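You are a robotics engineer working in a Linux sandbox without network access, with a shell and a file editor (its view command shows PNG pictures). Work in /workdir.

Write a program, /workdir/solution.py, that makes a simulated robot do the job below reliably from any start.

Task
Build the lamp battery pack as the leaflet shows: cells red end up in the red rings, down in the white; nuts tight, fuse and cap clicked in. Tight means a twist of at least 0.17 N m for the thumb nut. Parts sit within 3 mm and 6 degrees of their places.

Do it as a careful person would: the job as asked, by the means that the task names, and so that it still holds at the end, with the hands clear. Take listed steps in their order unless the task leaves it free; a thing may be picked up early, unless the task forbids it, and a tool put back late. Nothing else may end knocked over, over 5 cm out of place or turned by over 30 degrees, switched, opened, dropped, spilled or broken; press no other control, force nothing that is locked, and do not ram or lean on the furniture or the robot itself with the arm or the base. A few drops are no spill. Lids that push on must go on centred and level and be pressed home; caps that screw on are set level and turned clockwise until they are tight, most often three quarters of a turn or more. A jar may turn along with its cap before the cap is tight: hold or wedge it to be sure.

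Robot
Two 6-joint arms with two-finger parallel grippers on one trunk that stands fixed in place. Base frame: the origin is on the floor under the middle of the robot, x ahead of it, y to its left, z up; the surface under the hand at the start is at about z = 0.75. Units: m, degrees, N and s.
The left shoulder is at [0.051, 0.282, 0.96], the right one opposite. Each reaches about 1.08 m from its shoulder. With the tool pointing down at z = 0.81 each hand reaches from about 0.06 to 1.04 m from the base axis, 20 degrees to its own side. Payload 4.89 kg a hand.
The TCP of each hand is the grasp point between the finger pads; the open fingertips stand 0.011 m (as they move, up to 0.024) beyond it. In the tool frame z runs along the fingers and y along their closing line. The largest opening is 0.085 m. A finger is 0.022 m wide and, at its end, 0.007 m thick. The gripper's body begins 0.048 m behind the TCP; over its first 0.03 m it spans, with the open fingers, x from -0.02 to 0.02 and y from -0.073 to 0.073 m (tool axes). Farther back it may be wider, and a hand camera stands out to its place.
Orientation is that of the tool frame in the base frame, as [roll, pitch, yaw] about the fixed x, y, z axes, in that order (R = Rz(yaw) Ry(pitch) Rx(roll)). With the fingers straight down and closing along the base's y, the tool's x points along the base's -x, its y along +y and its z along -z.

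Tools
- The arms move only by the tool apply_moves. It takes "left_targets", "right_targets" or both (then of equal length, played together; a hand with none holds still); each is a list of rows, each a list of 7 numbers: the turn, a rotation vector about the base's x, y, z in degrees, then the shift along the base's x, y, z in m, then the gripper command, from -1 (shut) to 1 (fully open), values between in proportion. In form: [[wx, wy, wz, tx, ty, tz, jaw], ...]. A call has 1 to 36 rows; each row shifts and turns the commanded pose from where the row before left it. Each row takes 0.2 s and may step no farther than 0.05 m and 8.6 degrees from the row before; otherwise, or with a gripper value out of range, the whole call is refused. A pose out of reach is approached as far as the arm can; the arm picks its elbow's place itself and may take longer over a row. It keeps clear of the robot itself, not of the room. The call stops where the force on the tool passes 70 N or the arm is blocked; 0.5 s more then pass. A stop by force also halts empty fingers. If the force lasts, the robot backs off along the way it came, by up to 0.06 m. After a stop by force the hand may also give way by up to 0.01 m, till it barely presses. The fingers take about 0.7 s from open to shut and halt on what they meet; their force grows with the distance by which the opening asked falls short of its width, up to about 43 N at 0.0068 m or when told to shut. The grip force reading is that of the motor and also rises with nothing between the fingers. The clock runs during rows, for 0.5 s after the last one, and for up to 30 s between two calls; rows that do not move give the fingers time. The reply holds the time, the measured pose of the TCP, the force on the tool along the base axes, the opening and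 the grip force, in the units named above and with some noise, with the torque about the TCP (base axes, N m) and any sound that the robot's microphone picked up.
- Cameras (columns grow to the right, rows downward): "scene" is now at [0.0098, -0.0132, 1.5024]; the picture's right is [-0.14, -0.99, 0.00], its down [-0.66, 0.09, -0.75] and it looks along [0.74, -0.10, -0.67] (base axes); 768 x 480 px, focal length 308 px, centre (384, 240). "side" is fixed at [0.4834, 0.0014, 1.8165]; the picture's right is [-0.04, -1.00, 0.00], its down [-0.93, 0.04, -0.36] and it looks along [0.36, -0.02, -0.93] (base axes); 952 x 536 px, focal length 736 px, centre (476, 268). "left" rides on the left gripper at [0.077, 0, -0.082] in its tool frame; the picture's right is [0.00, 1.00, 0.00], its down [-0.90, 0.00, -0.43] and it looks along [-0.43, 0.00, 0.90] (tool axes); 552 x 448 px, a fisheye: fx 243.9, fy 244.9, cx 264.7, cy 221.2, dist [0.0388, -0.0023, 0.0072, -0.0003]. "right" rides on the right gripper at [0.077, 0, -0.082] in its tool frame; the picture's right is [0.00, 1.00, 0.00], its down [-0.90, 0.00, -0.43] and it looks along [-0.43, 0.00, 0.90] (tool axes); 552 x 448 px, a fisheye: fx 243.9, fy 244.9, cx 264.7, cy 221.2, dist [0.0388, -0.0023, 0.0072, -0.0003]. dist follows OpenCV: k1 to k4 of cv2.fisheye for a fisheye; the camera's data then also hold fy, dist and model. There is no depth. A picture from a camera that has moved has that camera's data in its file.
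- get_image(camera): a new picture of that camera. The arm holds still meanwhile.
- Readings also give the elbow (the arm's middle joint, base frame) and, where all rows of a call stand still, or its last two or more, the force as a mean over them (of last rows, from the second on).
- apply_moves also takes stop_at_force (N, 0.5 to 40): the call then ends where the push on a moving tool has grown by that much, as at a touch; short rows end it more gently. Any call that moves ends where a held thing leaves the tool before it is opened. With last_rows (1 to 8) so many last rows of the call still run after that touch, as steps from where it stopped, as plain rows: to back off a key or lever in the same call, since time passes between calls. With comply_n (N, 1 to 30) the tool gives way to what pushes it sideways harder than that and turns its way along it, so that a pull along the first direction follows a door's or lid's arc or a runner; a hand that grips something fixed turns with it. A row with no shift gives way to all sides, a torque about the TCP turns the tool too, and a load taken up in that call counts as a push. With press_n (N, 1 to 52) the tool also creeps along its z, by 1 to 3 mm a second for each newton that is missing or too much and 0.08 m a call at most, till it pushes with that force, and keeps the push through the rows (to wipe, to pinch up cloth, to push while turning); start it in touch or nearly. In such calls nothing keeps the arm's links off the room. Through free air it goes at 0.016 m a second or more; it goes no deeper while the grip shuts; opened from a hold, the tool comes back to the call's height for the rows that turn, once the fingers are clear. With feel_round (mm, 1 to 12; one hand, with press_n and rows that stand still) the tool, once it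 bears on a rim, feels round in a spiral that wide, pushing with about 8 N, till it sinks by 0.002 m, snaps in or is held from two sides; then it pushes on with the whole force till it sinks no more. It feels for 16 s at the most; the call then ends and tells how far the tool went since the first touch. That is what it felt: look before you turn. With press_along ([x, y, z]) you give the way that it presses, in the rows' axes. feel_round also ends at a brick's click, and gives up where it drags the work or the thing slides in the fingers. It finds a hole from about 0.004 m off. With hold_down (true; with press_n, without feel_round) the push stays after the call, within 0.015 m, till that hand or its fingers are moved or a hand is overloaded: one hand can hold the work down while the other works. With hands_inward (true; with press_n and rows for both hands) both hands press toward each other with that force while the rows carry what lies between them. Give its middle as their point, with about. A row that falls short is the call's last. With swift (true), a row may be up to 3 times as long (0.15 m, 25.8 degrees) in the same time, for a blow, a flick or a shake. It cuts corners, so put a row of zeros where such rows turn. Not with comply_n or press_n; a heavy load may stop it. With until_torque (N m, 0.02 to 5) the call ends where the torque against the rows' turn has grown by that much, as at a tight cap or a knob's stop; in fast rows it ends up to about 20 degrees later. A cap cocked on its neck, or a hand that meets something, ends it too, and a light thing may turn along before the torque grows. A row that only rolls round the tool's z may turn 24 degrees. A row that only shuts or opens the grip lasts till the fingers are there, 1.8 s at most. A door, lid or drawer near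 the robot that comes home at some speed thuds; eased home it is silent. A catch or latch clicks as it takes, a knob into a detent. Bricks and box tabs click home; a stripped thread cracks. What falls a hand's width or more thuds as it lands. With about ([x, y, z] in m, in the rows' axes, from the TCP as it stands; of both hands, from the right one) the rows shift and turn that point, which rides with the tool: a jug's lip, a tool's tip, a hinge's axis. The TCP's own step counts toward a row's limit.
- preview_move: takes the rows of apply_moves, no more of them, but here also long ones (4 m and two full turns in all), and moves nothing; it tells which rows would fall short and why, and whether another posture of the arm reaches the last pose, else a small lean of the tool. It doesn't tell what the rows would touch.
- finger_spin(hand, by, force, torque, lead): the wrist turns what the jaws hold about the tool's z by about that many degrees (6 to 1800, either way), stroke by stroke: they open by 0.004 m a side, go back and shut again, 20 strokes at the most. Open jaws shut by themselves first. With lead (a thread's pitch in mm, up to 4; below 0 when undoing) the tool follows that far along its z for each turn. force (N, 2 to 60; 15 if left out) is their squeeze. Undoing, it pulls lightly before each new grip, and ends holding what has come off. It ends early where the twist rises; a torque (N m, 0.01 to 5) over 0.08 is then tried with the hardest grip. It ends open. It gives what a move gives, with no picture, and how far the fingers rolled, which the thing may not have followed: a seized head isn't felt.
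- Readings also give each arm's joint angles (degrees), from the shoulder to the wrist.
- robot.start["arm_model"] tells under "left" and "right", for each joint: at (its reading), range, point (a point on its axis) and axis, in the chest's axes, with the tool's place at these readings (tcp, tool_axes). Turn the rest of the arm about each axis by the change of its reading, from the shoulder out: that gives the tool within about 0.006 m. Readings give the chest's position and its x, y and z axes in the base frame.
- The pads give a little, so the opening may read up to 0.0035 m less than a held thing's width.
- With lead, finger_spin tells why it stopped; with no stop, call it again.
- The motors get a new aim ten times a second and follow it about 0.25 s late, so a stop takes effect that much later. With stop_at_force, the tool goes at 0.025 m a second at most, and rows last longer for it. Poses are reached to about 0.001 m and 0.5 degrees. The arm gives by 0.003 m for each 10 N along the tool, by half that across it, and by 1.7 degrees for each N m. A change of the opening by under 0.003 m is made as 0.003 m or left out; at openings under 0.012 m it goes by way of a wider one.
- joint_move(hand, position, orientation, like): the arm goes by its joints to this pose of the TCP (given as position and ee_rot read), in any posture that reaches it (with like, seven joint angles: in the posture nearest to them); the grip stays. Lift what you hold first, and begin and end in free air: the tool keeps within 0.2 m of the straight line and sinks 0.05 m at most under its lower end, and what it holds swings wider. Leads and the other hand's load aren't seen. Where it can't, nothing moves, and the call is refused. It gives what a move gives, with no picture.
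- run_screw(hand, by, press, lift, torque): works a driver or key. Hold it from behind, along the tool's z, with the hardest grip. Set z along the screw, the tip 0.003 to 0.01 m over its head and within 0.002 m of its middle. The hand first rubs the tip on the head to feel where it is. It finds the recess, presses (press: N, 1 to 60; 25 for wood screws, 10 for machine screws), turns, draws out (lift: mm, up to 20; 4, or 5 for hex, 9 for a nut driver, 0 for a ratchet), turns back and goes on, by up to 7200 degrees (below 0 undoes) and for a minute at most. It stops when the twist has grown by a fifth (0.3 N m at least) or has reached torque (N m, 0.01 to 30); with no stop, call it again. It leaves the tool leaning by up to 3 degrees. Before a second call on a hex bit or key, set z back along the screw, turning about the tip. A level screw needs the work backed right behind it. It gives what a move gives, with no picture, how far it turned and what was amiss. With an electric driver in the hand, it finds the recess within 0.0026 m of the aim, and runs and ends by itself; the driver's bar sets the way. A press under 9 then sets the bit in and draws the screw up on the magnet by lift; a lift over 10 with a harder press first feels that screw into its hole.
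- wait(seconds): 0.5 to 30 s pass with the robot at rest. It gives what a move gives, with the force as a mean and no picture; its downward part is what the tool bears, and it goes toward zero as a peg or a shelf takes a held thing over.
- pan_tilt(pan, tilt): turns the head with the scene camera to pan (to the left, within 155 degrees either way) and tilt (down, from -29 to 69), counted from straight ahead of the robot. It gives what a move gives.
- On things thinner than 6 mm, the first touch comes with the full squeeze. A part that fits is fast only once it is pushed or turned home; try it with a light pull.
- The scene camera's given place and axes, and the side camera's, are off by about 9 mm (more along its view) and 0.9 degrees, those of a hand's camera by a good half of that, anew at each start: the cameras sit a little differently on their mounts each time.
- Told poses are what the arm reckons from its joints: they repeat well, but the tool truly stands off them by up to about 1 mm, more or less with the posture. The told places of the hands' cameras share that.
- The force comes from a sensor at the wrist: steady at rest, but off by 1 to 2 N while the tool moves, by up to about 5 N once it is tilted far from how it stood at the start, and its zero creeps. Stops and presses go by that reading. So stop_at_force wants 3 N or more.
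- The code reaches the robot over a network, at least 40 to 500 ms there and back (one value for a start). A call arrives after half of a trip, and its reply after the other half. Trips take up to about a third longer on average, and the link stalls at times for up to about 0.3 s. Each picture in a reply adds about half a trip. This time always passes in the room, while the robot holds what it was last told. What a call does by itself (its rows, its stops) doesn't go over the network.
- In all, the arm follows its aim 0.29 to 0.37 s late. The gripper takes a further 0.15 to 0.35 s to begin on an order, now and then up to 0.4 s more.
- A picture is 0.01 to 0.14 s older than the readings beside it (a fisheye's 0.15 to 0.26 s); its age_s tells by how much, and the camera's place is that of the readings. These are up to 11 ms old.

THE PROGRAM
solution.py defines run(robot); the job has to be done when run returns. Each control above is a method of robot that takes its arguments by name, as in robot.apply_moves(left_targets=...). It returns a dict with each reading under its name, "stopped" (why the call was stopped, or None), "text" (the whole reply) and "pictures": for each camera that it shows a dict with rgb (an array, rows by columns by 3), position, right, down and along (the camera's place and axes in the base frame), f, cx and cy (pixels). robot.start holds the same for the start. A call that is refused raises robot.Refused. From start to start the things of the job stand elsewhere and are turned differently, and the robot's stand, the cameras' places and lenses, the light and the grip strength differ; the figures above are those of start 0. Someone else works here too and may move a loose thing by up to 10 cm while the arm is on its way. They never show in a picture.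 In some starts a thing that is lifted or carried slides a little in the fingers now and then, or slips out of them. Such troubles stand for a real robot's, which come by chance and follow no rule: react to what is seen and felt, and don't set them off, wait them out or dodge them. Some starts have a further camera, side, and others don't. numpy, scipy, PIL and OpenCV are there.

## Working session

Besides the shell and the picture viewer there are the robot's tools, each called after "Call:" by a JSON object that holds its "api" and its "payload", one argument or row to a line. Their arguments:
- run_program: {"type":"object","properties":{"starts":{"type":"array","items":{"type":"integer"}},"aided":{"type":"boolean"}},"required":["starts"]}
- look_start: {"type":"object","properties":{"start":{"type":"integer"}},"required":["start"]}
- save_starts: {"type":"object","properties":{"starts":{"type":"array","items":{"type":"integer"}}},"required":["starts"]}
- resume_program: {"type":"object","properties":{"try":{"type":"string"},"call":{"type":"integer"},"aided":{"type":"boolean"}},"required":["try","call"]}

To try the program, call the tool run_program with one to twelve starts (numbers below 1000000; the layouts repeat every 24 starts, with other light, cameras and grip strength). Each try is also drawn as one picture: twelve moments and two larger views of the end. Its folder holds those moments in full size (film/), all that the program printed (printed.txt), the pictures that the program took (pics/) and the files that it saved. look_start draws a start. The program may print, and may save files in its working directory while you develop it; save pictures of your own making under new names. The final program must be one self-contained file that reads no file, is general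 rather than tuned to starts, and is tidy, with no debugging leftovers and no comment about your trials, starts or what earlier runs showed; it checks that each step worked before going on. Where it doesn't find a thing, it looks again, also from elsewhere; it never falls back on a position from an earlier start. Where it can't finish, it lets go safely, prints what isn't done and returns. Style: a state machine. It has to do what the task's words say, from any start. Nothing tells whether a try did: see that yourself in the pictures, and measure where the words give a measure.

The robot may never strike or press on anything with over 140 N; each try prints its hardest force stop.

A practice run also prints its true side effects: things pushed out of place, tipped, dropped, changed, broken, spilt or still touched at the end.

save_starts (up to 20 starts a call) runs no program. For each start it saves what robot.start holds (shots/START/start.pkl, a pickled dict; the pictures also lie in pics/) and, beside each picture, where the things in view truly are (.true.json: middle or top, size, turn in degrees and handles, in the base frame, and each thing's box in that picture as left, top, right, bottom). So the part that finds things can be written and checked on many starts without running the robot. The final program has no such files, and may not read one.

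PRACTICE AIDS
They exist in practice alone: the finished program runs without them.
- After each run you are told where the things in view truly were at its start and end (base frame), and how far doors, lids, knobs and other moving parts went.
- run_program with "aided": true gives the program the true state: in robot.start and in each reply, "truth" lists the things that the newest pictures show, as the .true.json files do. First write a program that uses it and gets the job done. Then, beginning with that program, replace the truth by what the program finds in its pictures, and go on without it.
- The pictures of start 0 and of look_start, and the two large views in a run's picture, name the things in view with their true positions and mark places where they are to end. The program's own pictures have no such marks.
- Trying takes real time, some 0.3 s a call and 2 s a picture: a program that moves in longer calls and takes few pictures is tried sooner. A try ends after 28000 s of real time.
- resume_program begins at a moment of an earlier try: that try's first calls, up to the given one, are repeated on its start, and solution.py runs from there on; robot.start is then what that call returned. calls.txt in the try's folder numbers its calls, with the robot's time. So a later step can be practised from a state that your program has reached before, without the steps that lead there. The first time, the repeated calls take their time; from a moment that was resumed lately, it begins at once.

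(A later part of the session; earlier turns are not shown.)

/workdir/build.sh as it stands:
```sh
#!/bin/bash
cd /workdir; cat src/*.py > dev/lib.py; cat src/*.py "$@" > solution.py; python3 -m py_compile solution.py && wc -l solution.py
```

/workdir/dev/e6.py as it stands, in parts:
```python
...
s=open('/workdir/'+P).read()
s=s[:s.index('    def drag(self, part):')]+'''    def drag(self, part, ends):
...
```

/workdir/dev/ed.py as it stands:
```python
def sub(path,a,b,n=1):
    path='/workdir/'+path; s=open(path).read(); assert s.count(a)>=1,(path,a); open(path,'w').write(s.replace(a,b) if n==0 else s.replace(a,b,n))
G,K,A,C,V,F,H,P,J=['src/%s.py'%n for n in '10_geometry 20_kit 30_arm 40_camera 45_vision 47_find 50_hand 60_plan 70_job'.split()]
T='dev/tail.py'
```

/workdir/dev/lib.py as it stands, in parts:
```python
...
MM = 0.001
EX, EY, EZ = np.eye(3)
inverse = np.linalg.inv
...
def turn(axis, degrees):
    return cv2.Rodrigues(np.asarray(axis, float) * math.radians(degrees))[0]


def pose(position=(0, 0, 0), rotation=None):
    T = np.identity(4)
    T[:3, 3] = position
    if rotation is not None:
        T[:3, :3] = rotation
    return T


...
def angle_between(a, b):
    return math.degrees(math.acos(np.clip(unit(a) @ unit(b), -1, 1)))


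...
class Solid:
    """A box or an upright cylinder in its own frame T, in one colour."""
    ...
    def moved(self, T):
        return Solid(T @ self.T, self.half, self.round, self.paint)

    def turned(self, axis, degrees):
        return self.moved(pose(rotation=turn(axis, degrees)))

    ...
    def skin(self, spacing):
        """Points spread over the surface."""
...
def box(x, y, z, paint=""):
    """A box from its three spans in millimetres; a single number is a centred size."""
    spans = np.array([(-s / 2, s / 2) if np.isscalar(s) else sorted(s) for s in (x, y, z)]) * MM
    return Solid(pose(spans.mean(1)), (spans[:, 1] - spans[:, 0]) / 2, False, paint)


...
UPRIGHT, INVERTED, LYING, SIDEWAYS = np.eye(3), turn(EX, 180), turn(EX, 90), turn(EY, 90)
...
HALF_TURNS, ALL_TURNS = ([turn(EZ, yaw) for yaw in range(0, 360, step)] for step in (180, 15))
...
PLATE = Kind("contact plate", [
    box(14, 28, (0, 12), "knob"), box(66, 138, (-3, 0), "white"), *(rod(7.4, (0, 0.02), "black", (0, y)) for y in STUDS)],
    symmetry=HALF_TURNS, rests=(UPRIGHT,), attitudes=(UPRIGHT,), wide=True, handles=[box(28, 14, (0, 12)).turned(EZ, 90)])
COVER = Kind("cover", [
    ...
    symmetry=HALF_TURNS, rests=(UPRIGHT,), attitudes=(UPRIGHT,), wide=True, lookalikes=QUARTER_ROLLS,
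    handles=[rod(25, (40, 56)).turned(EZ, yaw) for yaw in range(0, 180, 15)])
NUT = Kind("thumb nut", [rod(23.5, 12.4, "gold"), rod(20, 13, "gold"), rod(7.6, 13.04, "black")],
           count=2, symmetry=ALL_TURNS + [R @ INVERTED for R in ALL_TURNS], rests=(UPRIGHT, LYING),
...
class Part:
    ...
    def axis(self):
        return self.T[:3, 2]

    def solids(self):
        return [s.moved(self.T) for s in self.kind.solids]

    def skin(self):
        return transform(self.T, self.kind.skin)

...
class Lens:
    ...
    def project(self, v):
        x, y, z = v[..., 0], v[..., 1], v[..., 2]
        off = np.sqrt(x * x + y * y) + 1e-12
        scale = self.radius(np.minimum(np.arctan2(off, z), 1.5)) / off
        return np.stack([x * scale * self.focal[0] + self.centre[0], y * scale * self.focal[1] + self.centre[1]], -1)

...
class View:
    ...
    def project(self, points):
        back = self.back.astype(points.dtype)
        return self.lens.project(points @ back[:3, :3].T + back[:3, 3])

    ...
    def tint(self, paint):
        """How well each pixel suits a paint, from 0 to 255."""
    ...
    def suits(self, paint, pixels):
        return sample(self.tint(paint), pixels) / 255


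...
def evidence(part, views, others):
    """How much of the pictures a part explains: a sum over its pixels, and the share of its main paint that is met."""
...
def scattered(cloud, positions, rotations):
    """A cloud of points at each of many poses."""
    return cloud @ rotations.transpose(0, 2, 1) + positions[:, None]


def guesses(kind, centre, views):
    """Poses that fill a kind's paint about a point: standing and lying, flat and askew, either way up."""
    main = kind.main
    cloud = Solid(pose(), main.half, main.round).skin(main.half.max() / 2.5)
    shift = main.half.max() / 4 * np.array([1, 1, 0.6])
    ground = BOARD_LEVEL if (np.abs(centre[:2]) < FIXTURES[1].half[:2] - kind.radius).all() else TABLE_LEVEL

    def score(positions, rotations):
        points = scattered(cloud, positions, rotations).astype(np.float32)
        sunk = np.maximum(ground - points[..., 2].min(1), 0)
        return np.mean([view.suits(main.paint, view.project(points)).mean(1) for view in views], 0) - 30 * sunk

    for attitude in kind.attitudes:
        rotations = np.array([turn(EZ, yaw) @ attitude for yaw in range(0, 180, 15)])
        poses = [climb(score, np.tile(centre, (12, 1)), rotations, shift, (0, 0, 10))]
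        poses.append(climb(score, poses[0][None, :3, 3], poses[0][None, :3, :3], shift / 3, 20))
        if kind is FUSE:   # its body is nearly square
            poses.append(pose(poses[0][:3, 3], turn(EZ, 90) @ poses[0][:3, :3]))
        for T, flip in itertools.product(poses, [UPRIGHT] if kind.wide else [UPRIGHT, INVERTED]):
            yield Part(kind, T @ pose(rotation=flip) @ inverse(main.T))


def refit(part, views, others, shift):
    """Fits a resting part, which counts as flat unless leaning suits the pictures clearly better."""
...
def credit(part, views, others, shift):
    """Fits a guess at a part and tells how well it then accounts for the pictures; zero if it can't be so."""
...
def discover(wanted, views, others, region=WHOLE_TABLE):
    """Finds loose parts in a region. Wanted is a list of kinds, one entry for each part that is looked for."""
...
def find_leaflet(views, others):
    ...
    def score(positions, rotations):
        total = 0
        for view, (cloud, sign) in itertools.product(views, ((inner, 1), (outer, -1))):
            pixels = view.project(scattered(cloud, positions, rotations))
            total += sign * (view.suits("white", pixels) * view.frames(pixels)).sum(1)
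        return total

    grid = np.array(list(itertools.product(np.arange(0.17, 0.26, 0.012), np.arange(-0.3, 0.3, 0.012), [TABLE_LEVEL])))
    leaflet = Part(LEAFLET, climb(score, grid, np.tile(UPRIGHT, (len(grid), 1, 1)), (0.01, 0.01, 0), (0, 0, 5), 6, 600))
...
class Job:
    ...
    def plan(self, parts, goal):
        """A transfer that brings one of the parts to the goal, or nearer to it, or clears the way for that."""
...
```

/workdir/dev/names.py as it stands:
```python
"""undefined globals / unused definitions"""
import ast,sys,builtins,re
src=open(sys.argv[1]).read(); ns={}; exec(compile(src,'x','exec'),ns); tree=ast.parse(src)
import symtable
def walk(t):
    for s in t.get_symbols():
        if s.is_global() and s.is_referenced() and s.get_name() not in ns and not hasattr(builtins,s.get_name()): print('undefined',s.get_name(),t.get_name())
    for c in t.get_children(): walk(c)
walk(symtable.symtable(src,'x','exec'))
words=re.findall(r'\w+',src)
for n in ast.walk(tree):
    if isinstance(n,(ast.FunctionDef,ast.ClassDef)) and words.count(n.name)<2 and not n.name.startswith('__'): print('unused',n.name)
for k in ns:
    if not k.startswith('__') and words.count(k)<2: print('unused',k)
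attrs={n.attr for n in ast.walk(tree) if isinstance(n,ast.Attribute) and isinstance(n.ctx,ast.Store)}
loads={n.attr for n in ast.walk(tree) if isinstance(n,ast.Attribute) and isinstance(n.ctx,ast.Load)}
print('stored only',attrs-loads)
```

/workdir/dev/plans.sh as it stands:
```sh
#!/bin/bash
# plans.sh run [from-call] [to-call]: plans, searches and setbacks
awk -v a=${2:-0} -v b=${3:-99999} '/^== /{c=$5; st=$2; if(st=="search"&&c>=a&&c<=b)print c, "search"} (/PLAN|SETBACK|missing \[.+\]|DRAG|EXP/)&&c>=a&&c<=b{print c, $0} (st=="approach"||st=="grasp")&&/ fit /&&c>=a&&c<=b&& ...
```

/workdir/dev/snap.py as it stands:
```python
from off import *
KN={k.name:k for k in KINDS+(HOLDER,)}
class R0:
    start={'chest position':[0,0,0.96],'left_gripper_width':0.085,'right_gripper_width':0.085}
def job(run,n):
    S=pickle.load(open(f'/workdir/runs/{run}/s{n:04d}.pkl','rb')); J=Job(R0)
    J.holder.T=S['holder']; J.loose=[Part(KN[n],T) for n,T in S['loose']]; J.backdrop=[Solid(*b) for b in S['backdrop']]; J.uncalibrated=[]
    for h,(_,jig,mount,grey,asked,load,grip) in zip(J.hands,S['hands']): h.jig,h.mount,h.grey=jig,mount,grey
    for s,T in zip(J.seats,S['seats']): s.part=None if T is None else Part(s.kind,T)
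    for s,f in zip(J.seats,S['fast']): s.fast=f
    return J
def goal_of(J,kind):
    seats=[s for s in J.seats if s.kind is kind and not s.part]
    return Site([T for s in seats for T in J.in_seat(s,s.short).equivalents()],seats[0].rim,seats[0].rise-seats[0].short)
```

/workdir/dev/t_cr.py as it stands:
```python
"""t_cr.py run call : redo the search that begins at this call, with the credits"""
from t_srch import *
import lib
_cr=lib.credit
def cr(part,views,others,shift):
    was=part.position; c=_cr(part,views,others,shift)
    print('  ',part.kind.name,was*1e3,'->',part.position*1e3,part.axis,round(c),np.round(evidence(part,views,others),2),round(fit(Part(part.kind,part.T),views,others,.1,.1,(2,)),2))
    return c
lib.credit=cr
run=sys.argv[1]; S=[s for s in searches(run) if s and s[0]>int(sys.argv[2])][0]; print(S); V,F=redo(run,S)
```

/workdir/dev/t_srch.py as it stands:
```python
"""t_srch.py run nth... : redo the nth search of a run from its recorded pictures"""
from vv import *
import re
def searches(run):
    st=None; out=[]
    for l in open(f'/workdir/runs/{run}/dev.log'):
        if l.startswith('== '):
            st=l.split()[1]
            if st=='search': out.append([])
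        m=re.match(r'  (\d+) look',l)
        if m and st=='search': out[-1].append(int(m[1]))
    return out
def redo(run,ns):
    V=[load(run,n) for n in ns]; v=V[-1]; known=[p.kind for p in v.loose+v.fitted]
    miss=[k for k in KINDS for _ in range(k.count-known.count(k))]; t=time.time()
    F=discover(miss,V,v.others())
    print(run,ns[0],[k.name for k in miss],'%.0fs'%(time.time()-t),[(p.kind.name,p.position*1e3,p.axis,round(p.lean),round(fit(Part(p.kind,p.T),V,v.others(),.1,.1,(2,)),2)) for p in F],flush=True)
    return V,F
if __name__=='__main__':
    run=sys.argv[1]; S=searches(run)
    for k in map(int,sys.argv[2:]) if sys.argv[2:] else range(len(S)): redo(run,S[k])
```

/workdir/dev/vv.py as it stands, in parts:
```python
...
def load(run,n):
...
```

View /tmp/vv.png

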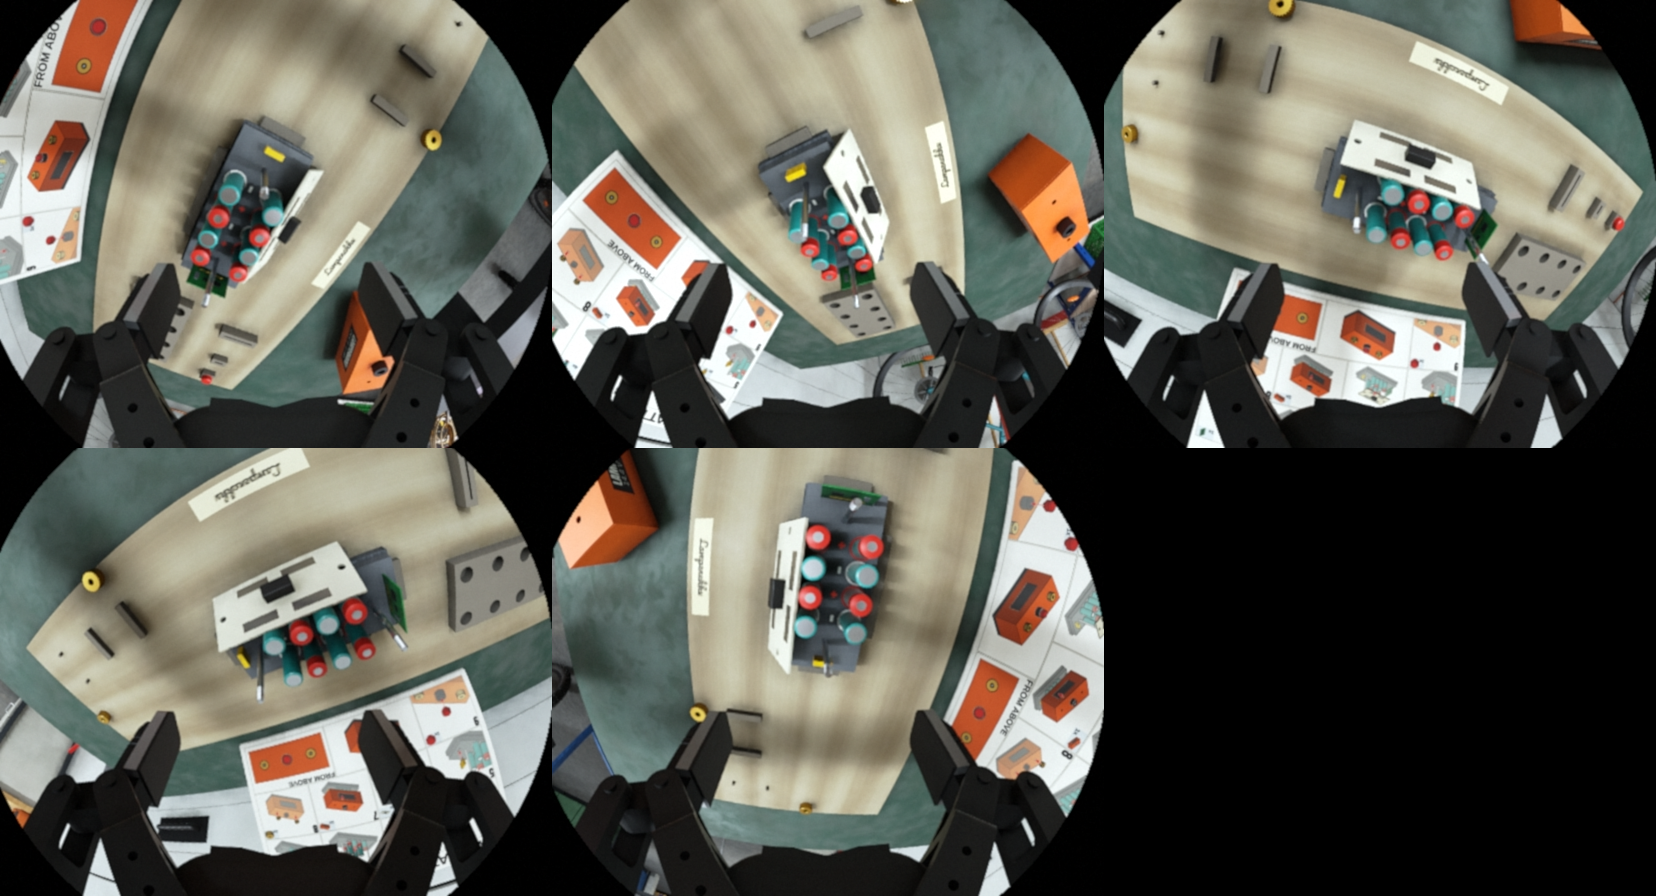

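```bash
cd /workdir/dev && export OMP_NUM_THREADS=1 OPENBLAS_NUM_THREADS=1 && python3 - <<'E'
from ed import *
sub(F,'''    cloud = Solid(pose(), main.half, main.round).skin(main.half.max() / 2.5)
''','''    clouds = {solid.paint: solid.moved(inverse(main.T)).skin(solid.half.max() / 2.5)
              for solid in kind.solids[:2 if kind is PLATE else 1]}
''')
sub(F,'''        points = scattered(cloud, positions, rotations).astype(np.float32)
        sunk = np.maximum(ground - points[..., 2].min(1), 0)
        return np.mean([view.suits(main.paint, view.project(points)).mean(1) for view in views], 0) - 30 * sunk
''','''        total = 0
        for paint, cloud in clouds.items():
            points = scattered(cloud, positions, rotations).astype(np.float32)
            sunk = np.maximum(ground - points[..., 2].min(1), 0)
            total += np.mean([view.suits(paint, view.project(points)).mean(1) for view in views], 0) - 30 * sunk
        return total
''')
sub(K,'''    symmetry=HALF_TURNS, rests=(UPRIGHT,), attitudes=(UPRIGHT,), wide=True, handles=[box(28, 14, (0, 12)).turned(EZ, 90)])''',
'''    symmetry=HALF_TURNS, rests=(UPRIGHT,), attitudes=(UPRIGHT, turn(EY, 55), turn(EY, -55)), wide=True,
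    handles=[box(28, 14, (0, 12)).turned(EZ, 90), box(14, 28, (0, 12))])''')
E
cd .. && ./build.sh dev/tail.py; cd dev; python3 t_cr.py 017_start12 580 | sed 's/  */ /g' | head -8
```

```text
2023 solution.py
[582, 584, 586, 588, 590]
 contact plate [-51.55 -14.51 -7.09] -> [-52.86 -17.35 2.55] [0. 0.01 1. ] 0 [-714.35 0.79] 0.18
 contact plate [-57.41 -15.54 2.8 ] -> [-57.72 -17.22 5.45] [ 0.84 -0. 0.54] -7 [-40.15 0.76] 0.21
 contact plate [-57.41 -15.54 2.8 ] -> [-57.72 -17.22 5.45] [ 0.84 -0. 0.54] -7 [-40.15 0.76] 0.21
 contact plate [-14.87 -53.97 30.97] -> [-14.17 -53.5 30.27] [-0. -0. 1.] 0 [-2488.46 0.8 ] 0.06
 contact plate [-14.93 -48.28 34.36] -> [-18.76 -48.35 32.9 ] [ 0.29 -0.91 0.29] 0 [-452.08 0.76] 0.07
 contact plate [-15.95 -48.13 36.88] -> [-18.05 -47.79 35.32] [ 0.26 -0.92 0.3 ] 0 [-426.12 0.77] 0.07
 contact plate [220.53 34.97 1.76] -> [222.71 35.4 -0.36] [-0. -0. 1.] 0 [159.81 0.64] 0.22
```

```bash
cd /workdir/dev && export OMP_NUM_THREADS=1 OPENBLAS_NUM_THREADS=1 && cat > t_tmp.py <<'E'
from t_srch import *
V=[load('017_start12',n) for n in (582,584,586,588,590)]; O=V[-1].others()
for p in guesses(PLATE,np.array([-55,-16,6])*MM,V): print(p.position*1e3,p.axis,np.round(evidence(p,V,O),2))
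p=Part(PLATE,pose(np.array([-48,-17,5])*MM,turn(EY,-64))); print(evidence(p,V,O),credit(p,V,O,6),p.position*1e3,p.axis,evidence(p,V,O),refit(p,V,O,4))
cv2.imwrite('/tmp/vv.png',np.hstack([V[k].tint('white') for k in (1,2,3)]))
E
python3 t_tmp.py
```

```text
[-52.22 -14.72  -3.8 ] [0. 0. 1.] [-330.79    0.8 ]
[-55.02 -14.73  -3.58] [0.44 0.07 0.9 ] [-629.94    0.77]
[-57.21 -15.33   2.8 ] [ 0.82 -0.    0.57] [-84.     0.77]
[-57.58 -15.21   2.9 ] [ 0.8 -0.   0.6] [-149.82    0.77]
[-47.71 -15.     2.75] [-0.82  0.08  0.57] [1099.8     0.77]
[-46.98 -16.02   6.79] [-1.    0.06 -0.08] [1043.59    0.86]
(np.float64(1987.2659525772121), np.float64(0.83454909578439)) 1520.6025246052593 [-47.81 -17.05   4.33] [-0.91 -0.    0.42] (np.float64(2050.9283232216353), np.float64(0.8363327715718205)) 0.8633288227334236
```

```bash
cd /workdir/dev && export OMP_NUM_THREADS=1 OPENBLAS_NUM_THREADS=1 && cat > t_tmp.py <<'E'
from t_srch import *
import lib
V=[load('017_start12',n) for n in (582,584,586,588,590)]; O=V[-1].others()
_g=lib.guesses
def g(kind,centre,views):
    L=list(_g(kind,centre,views)); print(centre*1e3,len(views),[(p.axis.round(1),round(evidence(p,views,O)[0])) for p in L[2:]]); return L
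lib.guesses=g
discover([PLATE],V,O)
E
python3 t_tmp.py | head -2
```

```text
[-52. -16.   5.] 5 [(array([0.8, 0. , 0.6]), -120), (array([ 0.8, -0. ,  0.6]), -198), (array([ 0.8, -0. ,  0.6]), -101), (array([ 0.8, -0. ,  0.6]), -101)]
[-20. -56.  33.] 5 [(array([-0. ,  0.8,  0.6]), -982), (array([-0.3,  0.9,  0.1]), -1096), (array([ 0. , -0.8,  0.6]), -1294), (array([ 0.3, -0.9,  0.3]), -523)]
```

```bash
cd /workdir/dev && export OMP_NUM_THREADS=1 OPENBLAS_NUM_THREADS=1 && python3 - <<'E'
from ed import *
sub(F,'for yaw in range(0, 180, 15)])\n        poses = [climb','for yaw in range(-90, 90, 15)])\n        poses = [climb')
E
cd .. && ./build.sh dev/tail.py; cd dev; cat > t_tmp.py <<'E'
from t_srch import *
from snap import job,goal_of
S=[s for s in searches('017_start12') if s and s[0]>580][0]; V,F=redo('017_start12',S)
J=job('017_start12',590); J.loose+=F; t=time.time()
t=J.plan(F,goal_of(J,PLATE)); print(t.hand.side,t.cost,t.goal[:3,3]*1e3,t.width,[round(angle_between((T@t.hold)[:3,2],-EZ)) for T in (t.start,t.goal)])
J=job('017_start12',562); t=J.plan([p for p in J.loose if p.kind is PLATE],goal_of(J,PLATE)); print(t.cost,t.width)
E
python3 t_tmp.py; cd ..; dev/plans.sh 017_start3 300 | cut -c1-135 | grep -v search | head -30
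```

```text
2023 solution.py
017_start12 582 ['contact plate'] 4s [('contact plate', array([-47.81, -17.05,   4.32]), array([-0.91, -0.  ,  0.42]), 25, np.float64(0.87))]
right 2.0739977543543495 [-0.04 -0.09 47.95] 0.028 [50, 15]
0.42059449595859766 0.014
301 EXP drop circuit board [-89 200 41]
301 !! SETBACK the circuit board has left the left hand
317 PLAN circuit board left [-90. 201 4] -> [-90. 151 4] DRAG cost 0 tilts [0, 0] camera 90 hold [0. 0 -51]
337 PLAN circuit board left [-90 201 5] -> [-90 151 5] DRAG cost 0 tilts [0, 0] camera 72 hold [0 -0 -51]
356 PLAN circuit board left [-89 201. 5] -> [-89 151. 5] DRAG cost 0 tilts [0, 0] camera 82 hold [0. -0 -51]
365 missing [circuit board]
376 missing [circuit board]
420 PLAN circuit board left [-89 197 4. ] -> [-0 79 11] seat cost 1 tilts [30, 30] camera 180 hold [-20 0. 29. ]
425 PLAN circuit board left [-89. 198. 2] -> [-0 79 11] seat cost 1 tilts [29, 30] camera 180 hold [-20 0. 29. ]
437 !! SETBACK the circuit board does not go into its seat
459 PLAN circuit board left [-85 201 10] -> [0 79 11] seat cost 1 tilts [16, 15] camera -180 hold [-18 0. 39]
463 PLAN circuit board left [-89 197 4] -> [0 79 11] seat cost 1 tilts [15, 15] camera -180 hold [-18 0. 39]
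467 PLAN circuit board left [-91 197 13] -> [0 79 11] seat cost 1 tilts [22, 15] camera -180 hold [-18 0. 39]
471 PLAN circuit board left [-92 200 16] -> [0 79 11] seat cost 1 tilts [27, 15] camera -180 hold [-18 0. 39]
475 PLAN circuit board left [-93 200 15] -> [0 79 11] seat cost 1 tilts [34, 15] camera -180 hold [-18 0. 39]
479 PLAN circuit board left [-94 200 14] -> [0 79 11] seat cost 1 tilts [40, 15] camera -180 hold [-18 0. 39]
483 PLAN circuit board right [-96 201 16] -> [0 79 11] seat cost 1 tilts [15, 15] camera -180 hold [-18 0. 39]
501 PLAN circuit board right [-89 175 -14] -> [-159. -49 -25] rest cost 12 tilts [12, 38] camera -180 hold [0. 17 9]
520 PLAN circuit board left [-158 -50 -25] -> [0 79 11] seat cost 5 tilts [45, 45] camera -90 hold [0. 11 24]
545 PLAN fuse right [-159 102 -23] -> [-240. 110 -35. ] rest cost 9 tilts [0, 0] camera -90 hold [-0. -22 0. ]
566 PLAN fuse right [-239 110. -35] -> [-0 -79 7] seat cost 6 tilts [60, 30] camera -90 hold [-0. -19 19]
603 PLAN contact plate right [-89 -219 -12] -> [0. -0. 48.] seat cost 0 tilts [1, 0] camera -90 hold [0. 3. 25]
615 EXP drop contact plate [-72. -194. 100]
615 !! SETBACK the contact plate has left the right hand
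631 PLAN contact plate right [-72 -192 -12] -> [0. -0. 48.] seat cost 0 tilts [10, 8] camera -90 hold [0. 0 27. ]
651 PLAN cover right [106 -258 13] -> [0. -0. 26.] seat cost 1 tilts [0, 0] camera 180 hold [0. 0. 65]
673 PLAN thumb nut right [-18 -223 -19] -> [-0 60 78] seat cost 2 tilts [0, 0] camera -165 hold [0. 0. 19]
682 EXP drop thumb nut [-17 -224 35]
682 !! SETBACK the thumb nut has left the right hand
699 PLAN thumb nut right [-18 -223 -20] -> [-0 60 78] seat cost 2 tilts [0, 0] camera -165 hold [0. 0. -19]
```

```bash
cd /workdir && awk '/^== choose at call 425/{p=1} /^== recover at call 437/{p=0} p' runs/017_start3/dev.log | grep -v "look$" | cut -c1-170 | sed 's/  */ /g' | sed -n '2p;7,40p'
```

```text
 PLAN circuit board left [-89. 198. 2.6] -> [-0.3 79.6 11.7] seat cost 1.0 tilts [29, 30] camera 180 hold [-20.2 0. 29. ]
 fit circuit board met 0.60 [-89.2 198. 2.3] moved [-0.2 0. -0.2] [-0. 0.4 0.2] err [ 0.8 0. -3.7] truetilt 5 yaw -90.0
 fit circuit board met 0.62 [-89.2 198. 2.2] moved [ 0.1 -0.1 -0.1] [-0.1 -0.1 -0.1] err [ 0.8 -0. -3.8] truetilt 5 yaw -90.0
 fit circuit board met 0.33 [-89.3 197.6 2.1] moved [-0.2 -0.4 -0.2] [-0. 0. -1.] err [ 0.7 -0.4 -3.9] truetilt 5 yaw -90.0
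== grasp at call 429 t1052
 430 t1053 l rows2 [-108.7 194.8 77.2] F [ 3.8 0.4 -0.6] w13.6 
 431 t1056 l rows12 {'sf': 5} [-108.3 194.9 30.9] F [ 3.5 -0.2 0.1] w13.6 
 fit circuit board met 0.31 [-89.3 197.9 2.2] moved [-0.2 -0. 0. ] [-1.5 0. 0.2] err [ 0.7 -0.1 -3.8] truetilt 5 yaw -90.0
 fit circuit board met 0.47 [-89.2 197.9 2.4] moved [ 0. -0.1 0.2] [-0.4 -0.2 -0.1] err [ 0.8 -0.1 -3.6] truetilt 5 yaw -90.0
 433 t1057 l rows2 [-108.4 195.7 32.1] F [ 3.6 -0.4 -0.4] w13.6 
 434 t1059 l rows1 [-108.6 196.7 31.9] F [3.5 2.5 0.2] w2.0 
 435 t1060 l rows6 [-108.6 195.6 67.1] F [ 3.6 0. -1.2] w1.6 
== carry at call 435 t1060
 track circuit board met 0.54 [-89.2 197. 41.2] moved [-0. -1. 3.5] [-0.8 -0. 1.1] err [ 1.8 -2. 23.2] truetilt 2 yaw -90.0
 437 t1065 l rows18 [-19.9 80.8 77. ] F [ 4.6 0.4 10.4] w1.6 
== insert at call 437 t1065
 track circuit board met 0.84 [ 0.5 79.8 52.9] moved [-0. -0.2 1.1] [-0.3 0. 0. ] err [ 0.5 0.8 24.9] truetilt 3 yaw -90.0
 fit holder met 0.80 [ 0.3 -0.3 -0.3] moved [ 0.3 -0.3 -0.3] [ 0. -0. 0.] err [ 0.3 -0.3 0.2] truetilt 0 yaw -90.0
 439 t1066 l rows2 [-19.9 79.7 76.6] F [ 4.4 0.5 20.5] w1.6 h44.7 
 440 t1067 l rows5 {'sf': 5} [-19.8 79.5 76.7] F [3.2 0.5 3. ] w1.6 h44.8 ['TOUCH 3']
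 441 t1068 l rows2 [-19.7 79. 76.9] F [ 5. 0.2 11.4] w1.6 h45.0 
 track circuit board met 0.78 [ 0.5 78.7 51.3] moved [-0. 0.1 -0.3] [ 0.1 0. -0.2] err [ 1.5 0.7 23.3] truetilt 1 yaw -91.0
 fit holder met 0.78 [ 0.3 -0.1 -0.4] moved [ 0.3 -0.1 -0.4] [ 0. -0. -0.] err [ 0.3 -0.1 0.1] truetilt 0 yaw -90.0
 443 t1070 l rows2 [-19.8 80.8 76.9] F [ 4.2 0.7 21.4] w1.6 h43.7 
 444 t1071 l rows5 {'sf': 5} [-19.8 81. 76.8] F [3. 0.1 3.6] w1.6 h43.6 ['TOUCH 3']
 445 t1072 l rows2 [-19.8 80.8 76.8] F [ 3.4 0.7 11.3] w1.6 h43.6 
 track circuit board met 0.79 [ 0.2 80.2 51.3] moved [-0. -0. -0.] [-0.1 0. 0. ] err [ 1.2 1.2 23.3] truetilt 3 yaw -91.0
 fit holder met 0.79 [ 0.4 -0.1 -0.3] moved [ 0.4 -0.1 -0.3] [ 0. -0. 0.] err [ 0.4 -0.1 0.2] truetilt 0 yaw -90.0
 447 t1073 l rows2 [-20. 80.7 76.8] F [ 1.4 0.7 20.2] w1.6 h43.7 
 448 t1074 l rows5 {'sf': 5} [-19.8 81. 76.8] F [3.9 0.2 2.2] w1.6 h43.7 ['TOUCH 3']
 449 t1075 l rows2 [-20.1 80.9 76.8] F [ 5.1 0.5 10.5] w1.6 h43.7 
!! SETBACK the circuit board does not go into its seat
== recover at call 449 t1075
 450 t1077 l rows3 [-20.1 80.8 76.8] F [ 5.2 0.8 10.5] w1.6 
== stow at call 450 t1077
```

```bash
cd /workdir && sed -i 's/^_DROP=.*/_DROP={}/' dev/tail.py && ./build.sh dev/tail.py && python3 dev/names.py dev/lib.py; cp -r src bak/src_018
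```

```text
2023 solution.py
undefined x top
undefined y top
undefined angle top
undefined yaw top
undefined z top
undefined paint top
undefined R top
stored only set()
```

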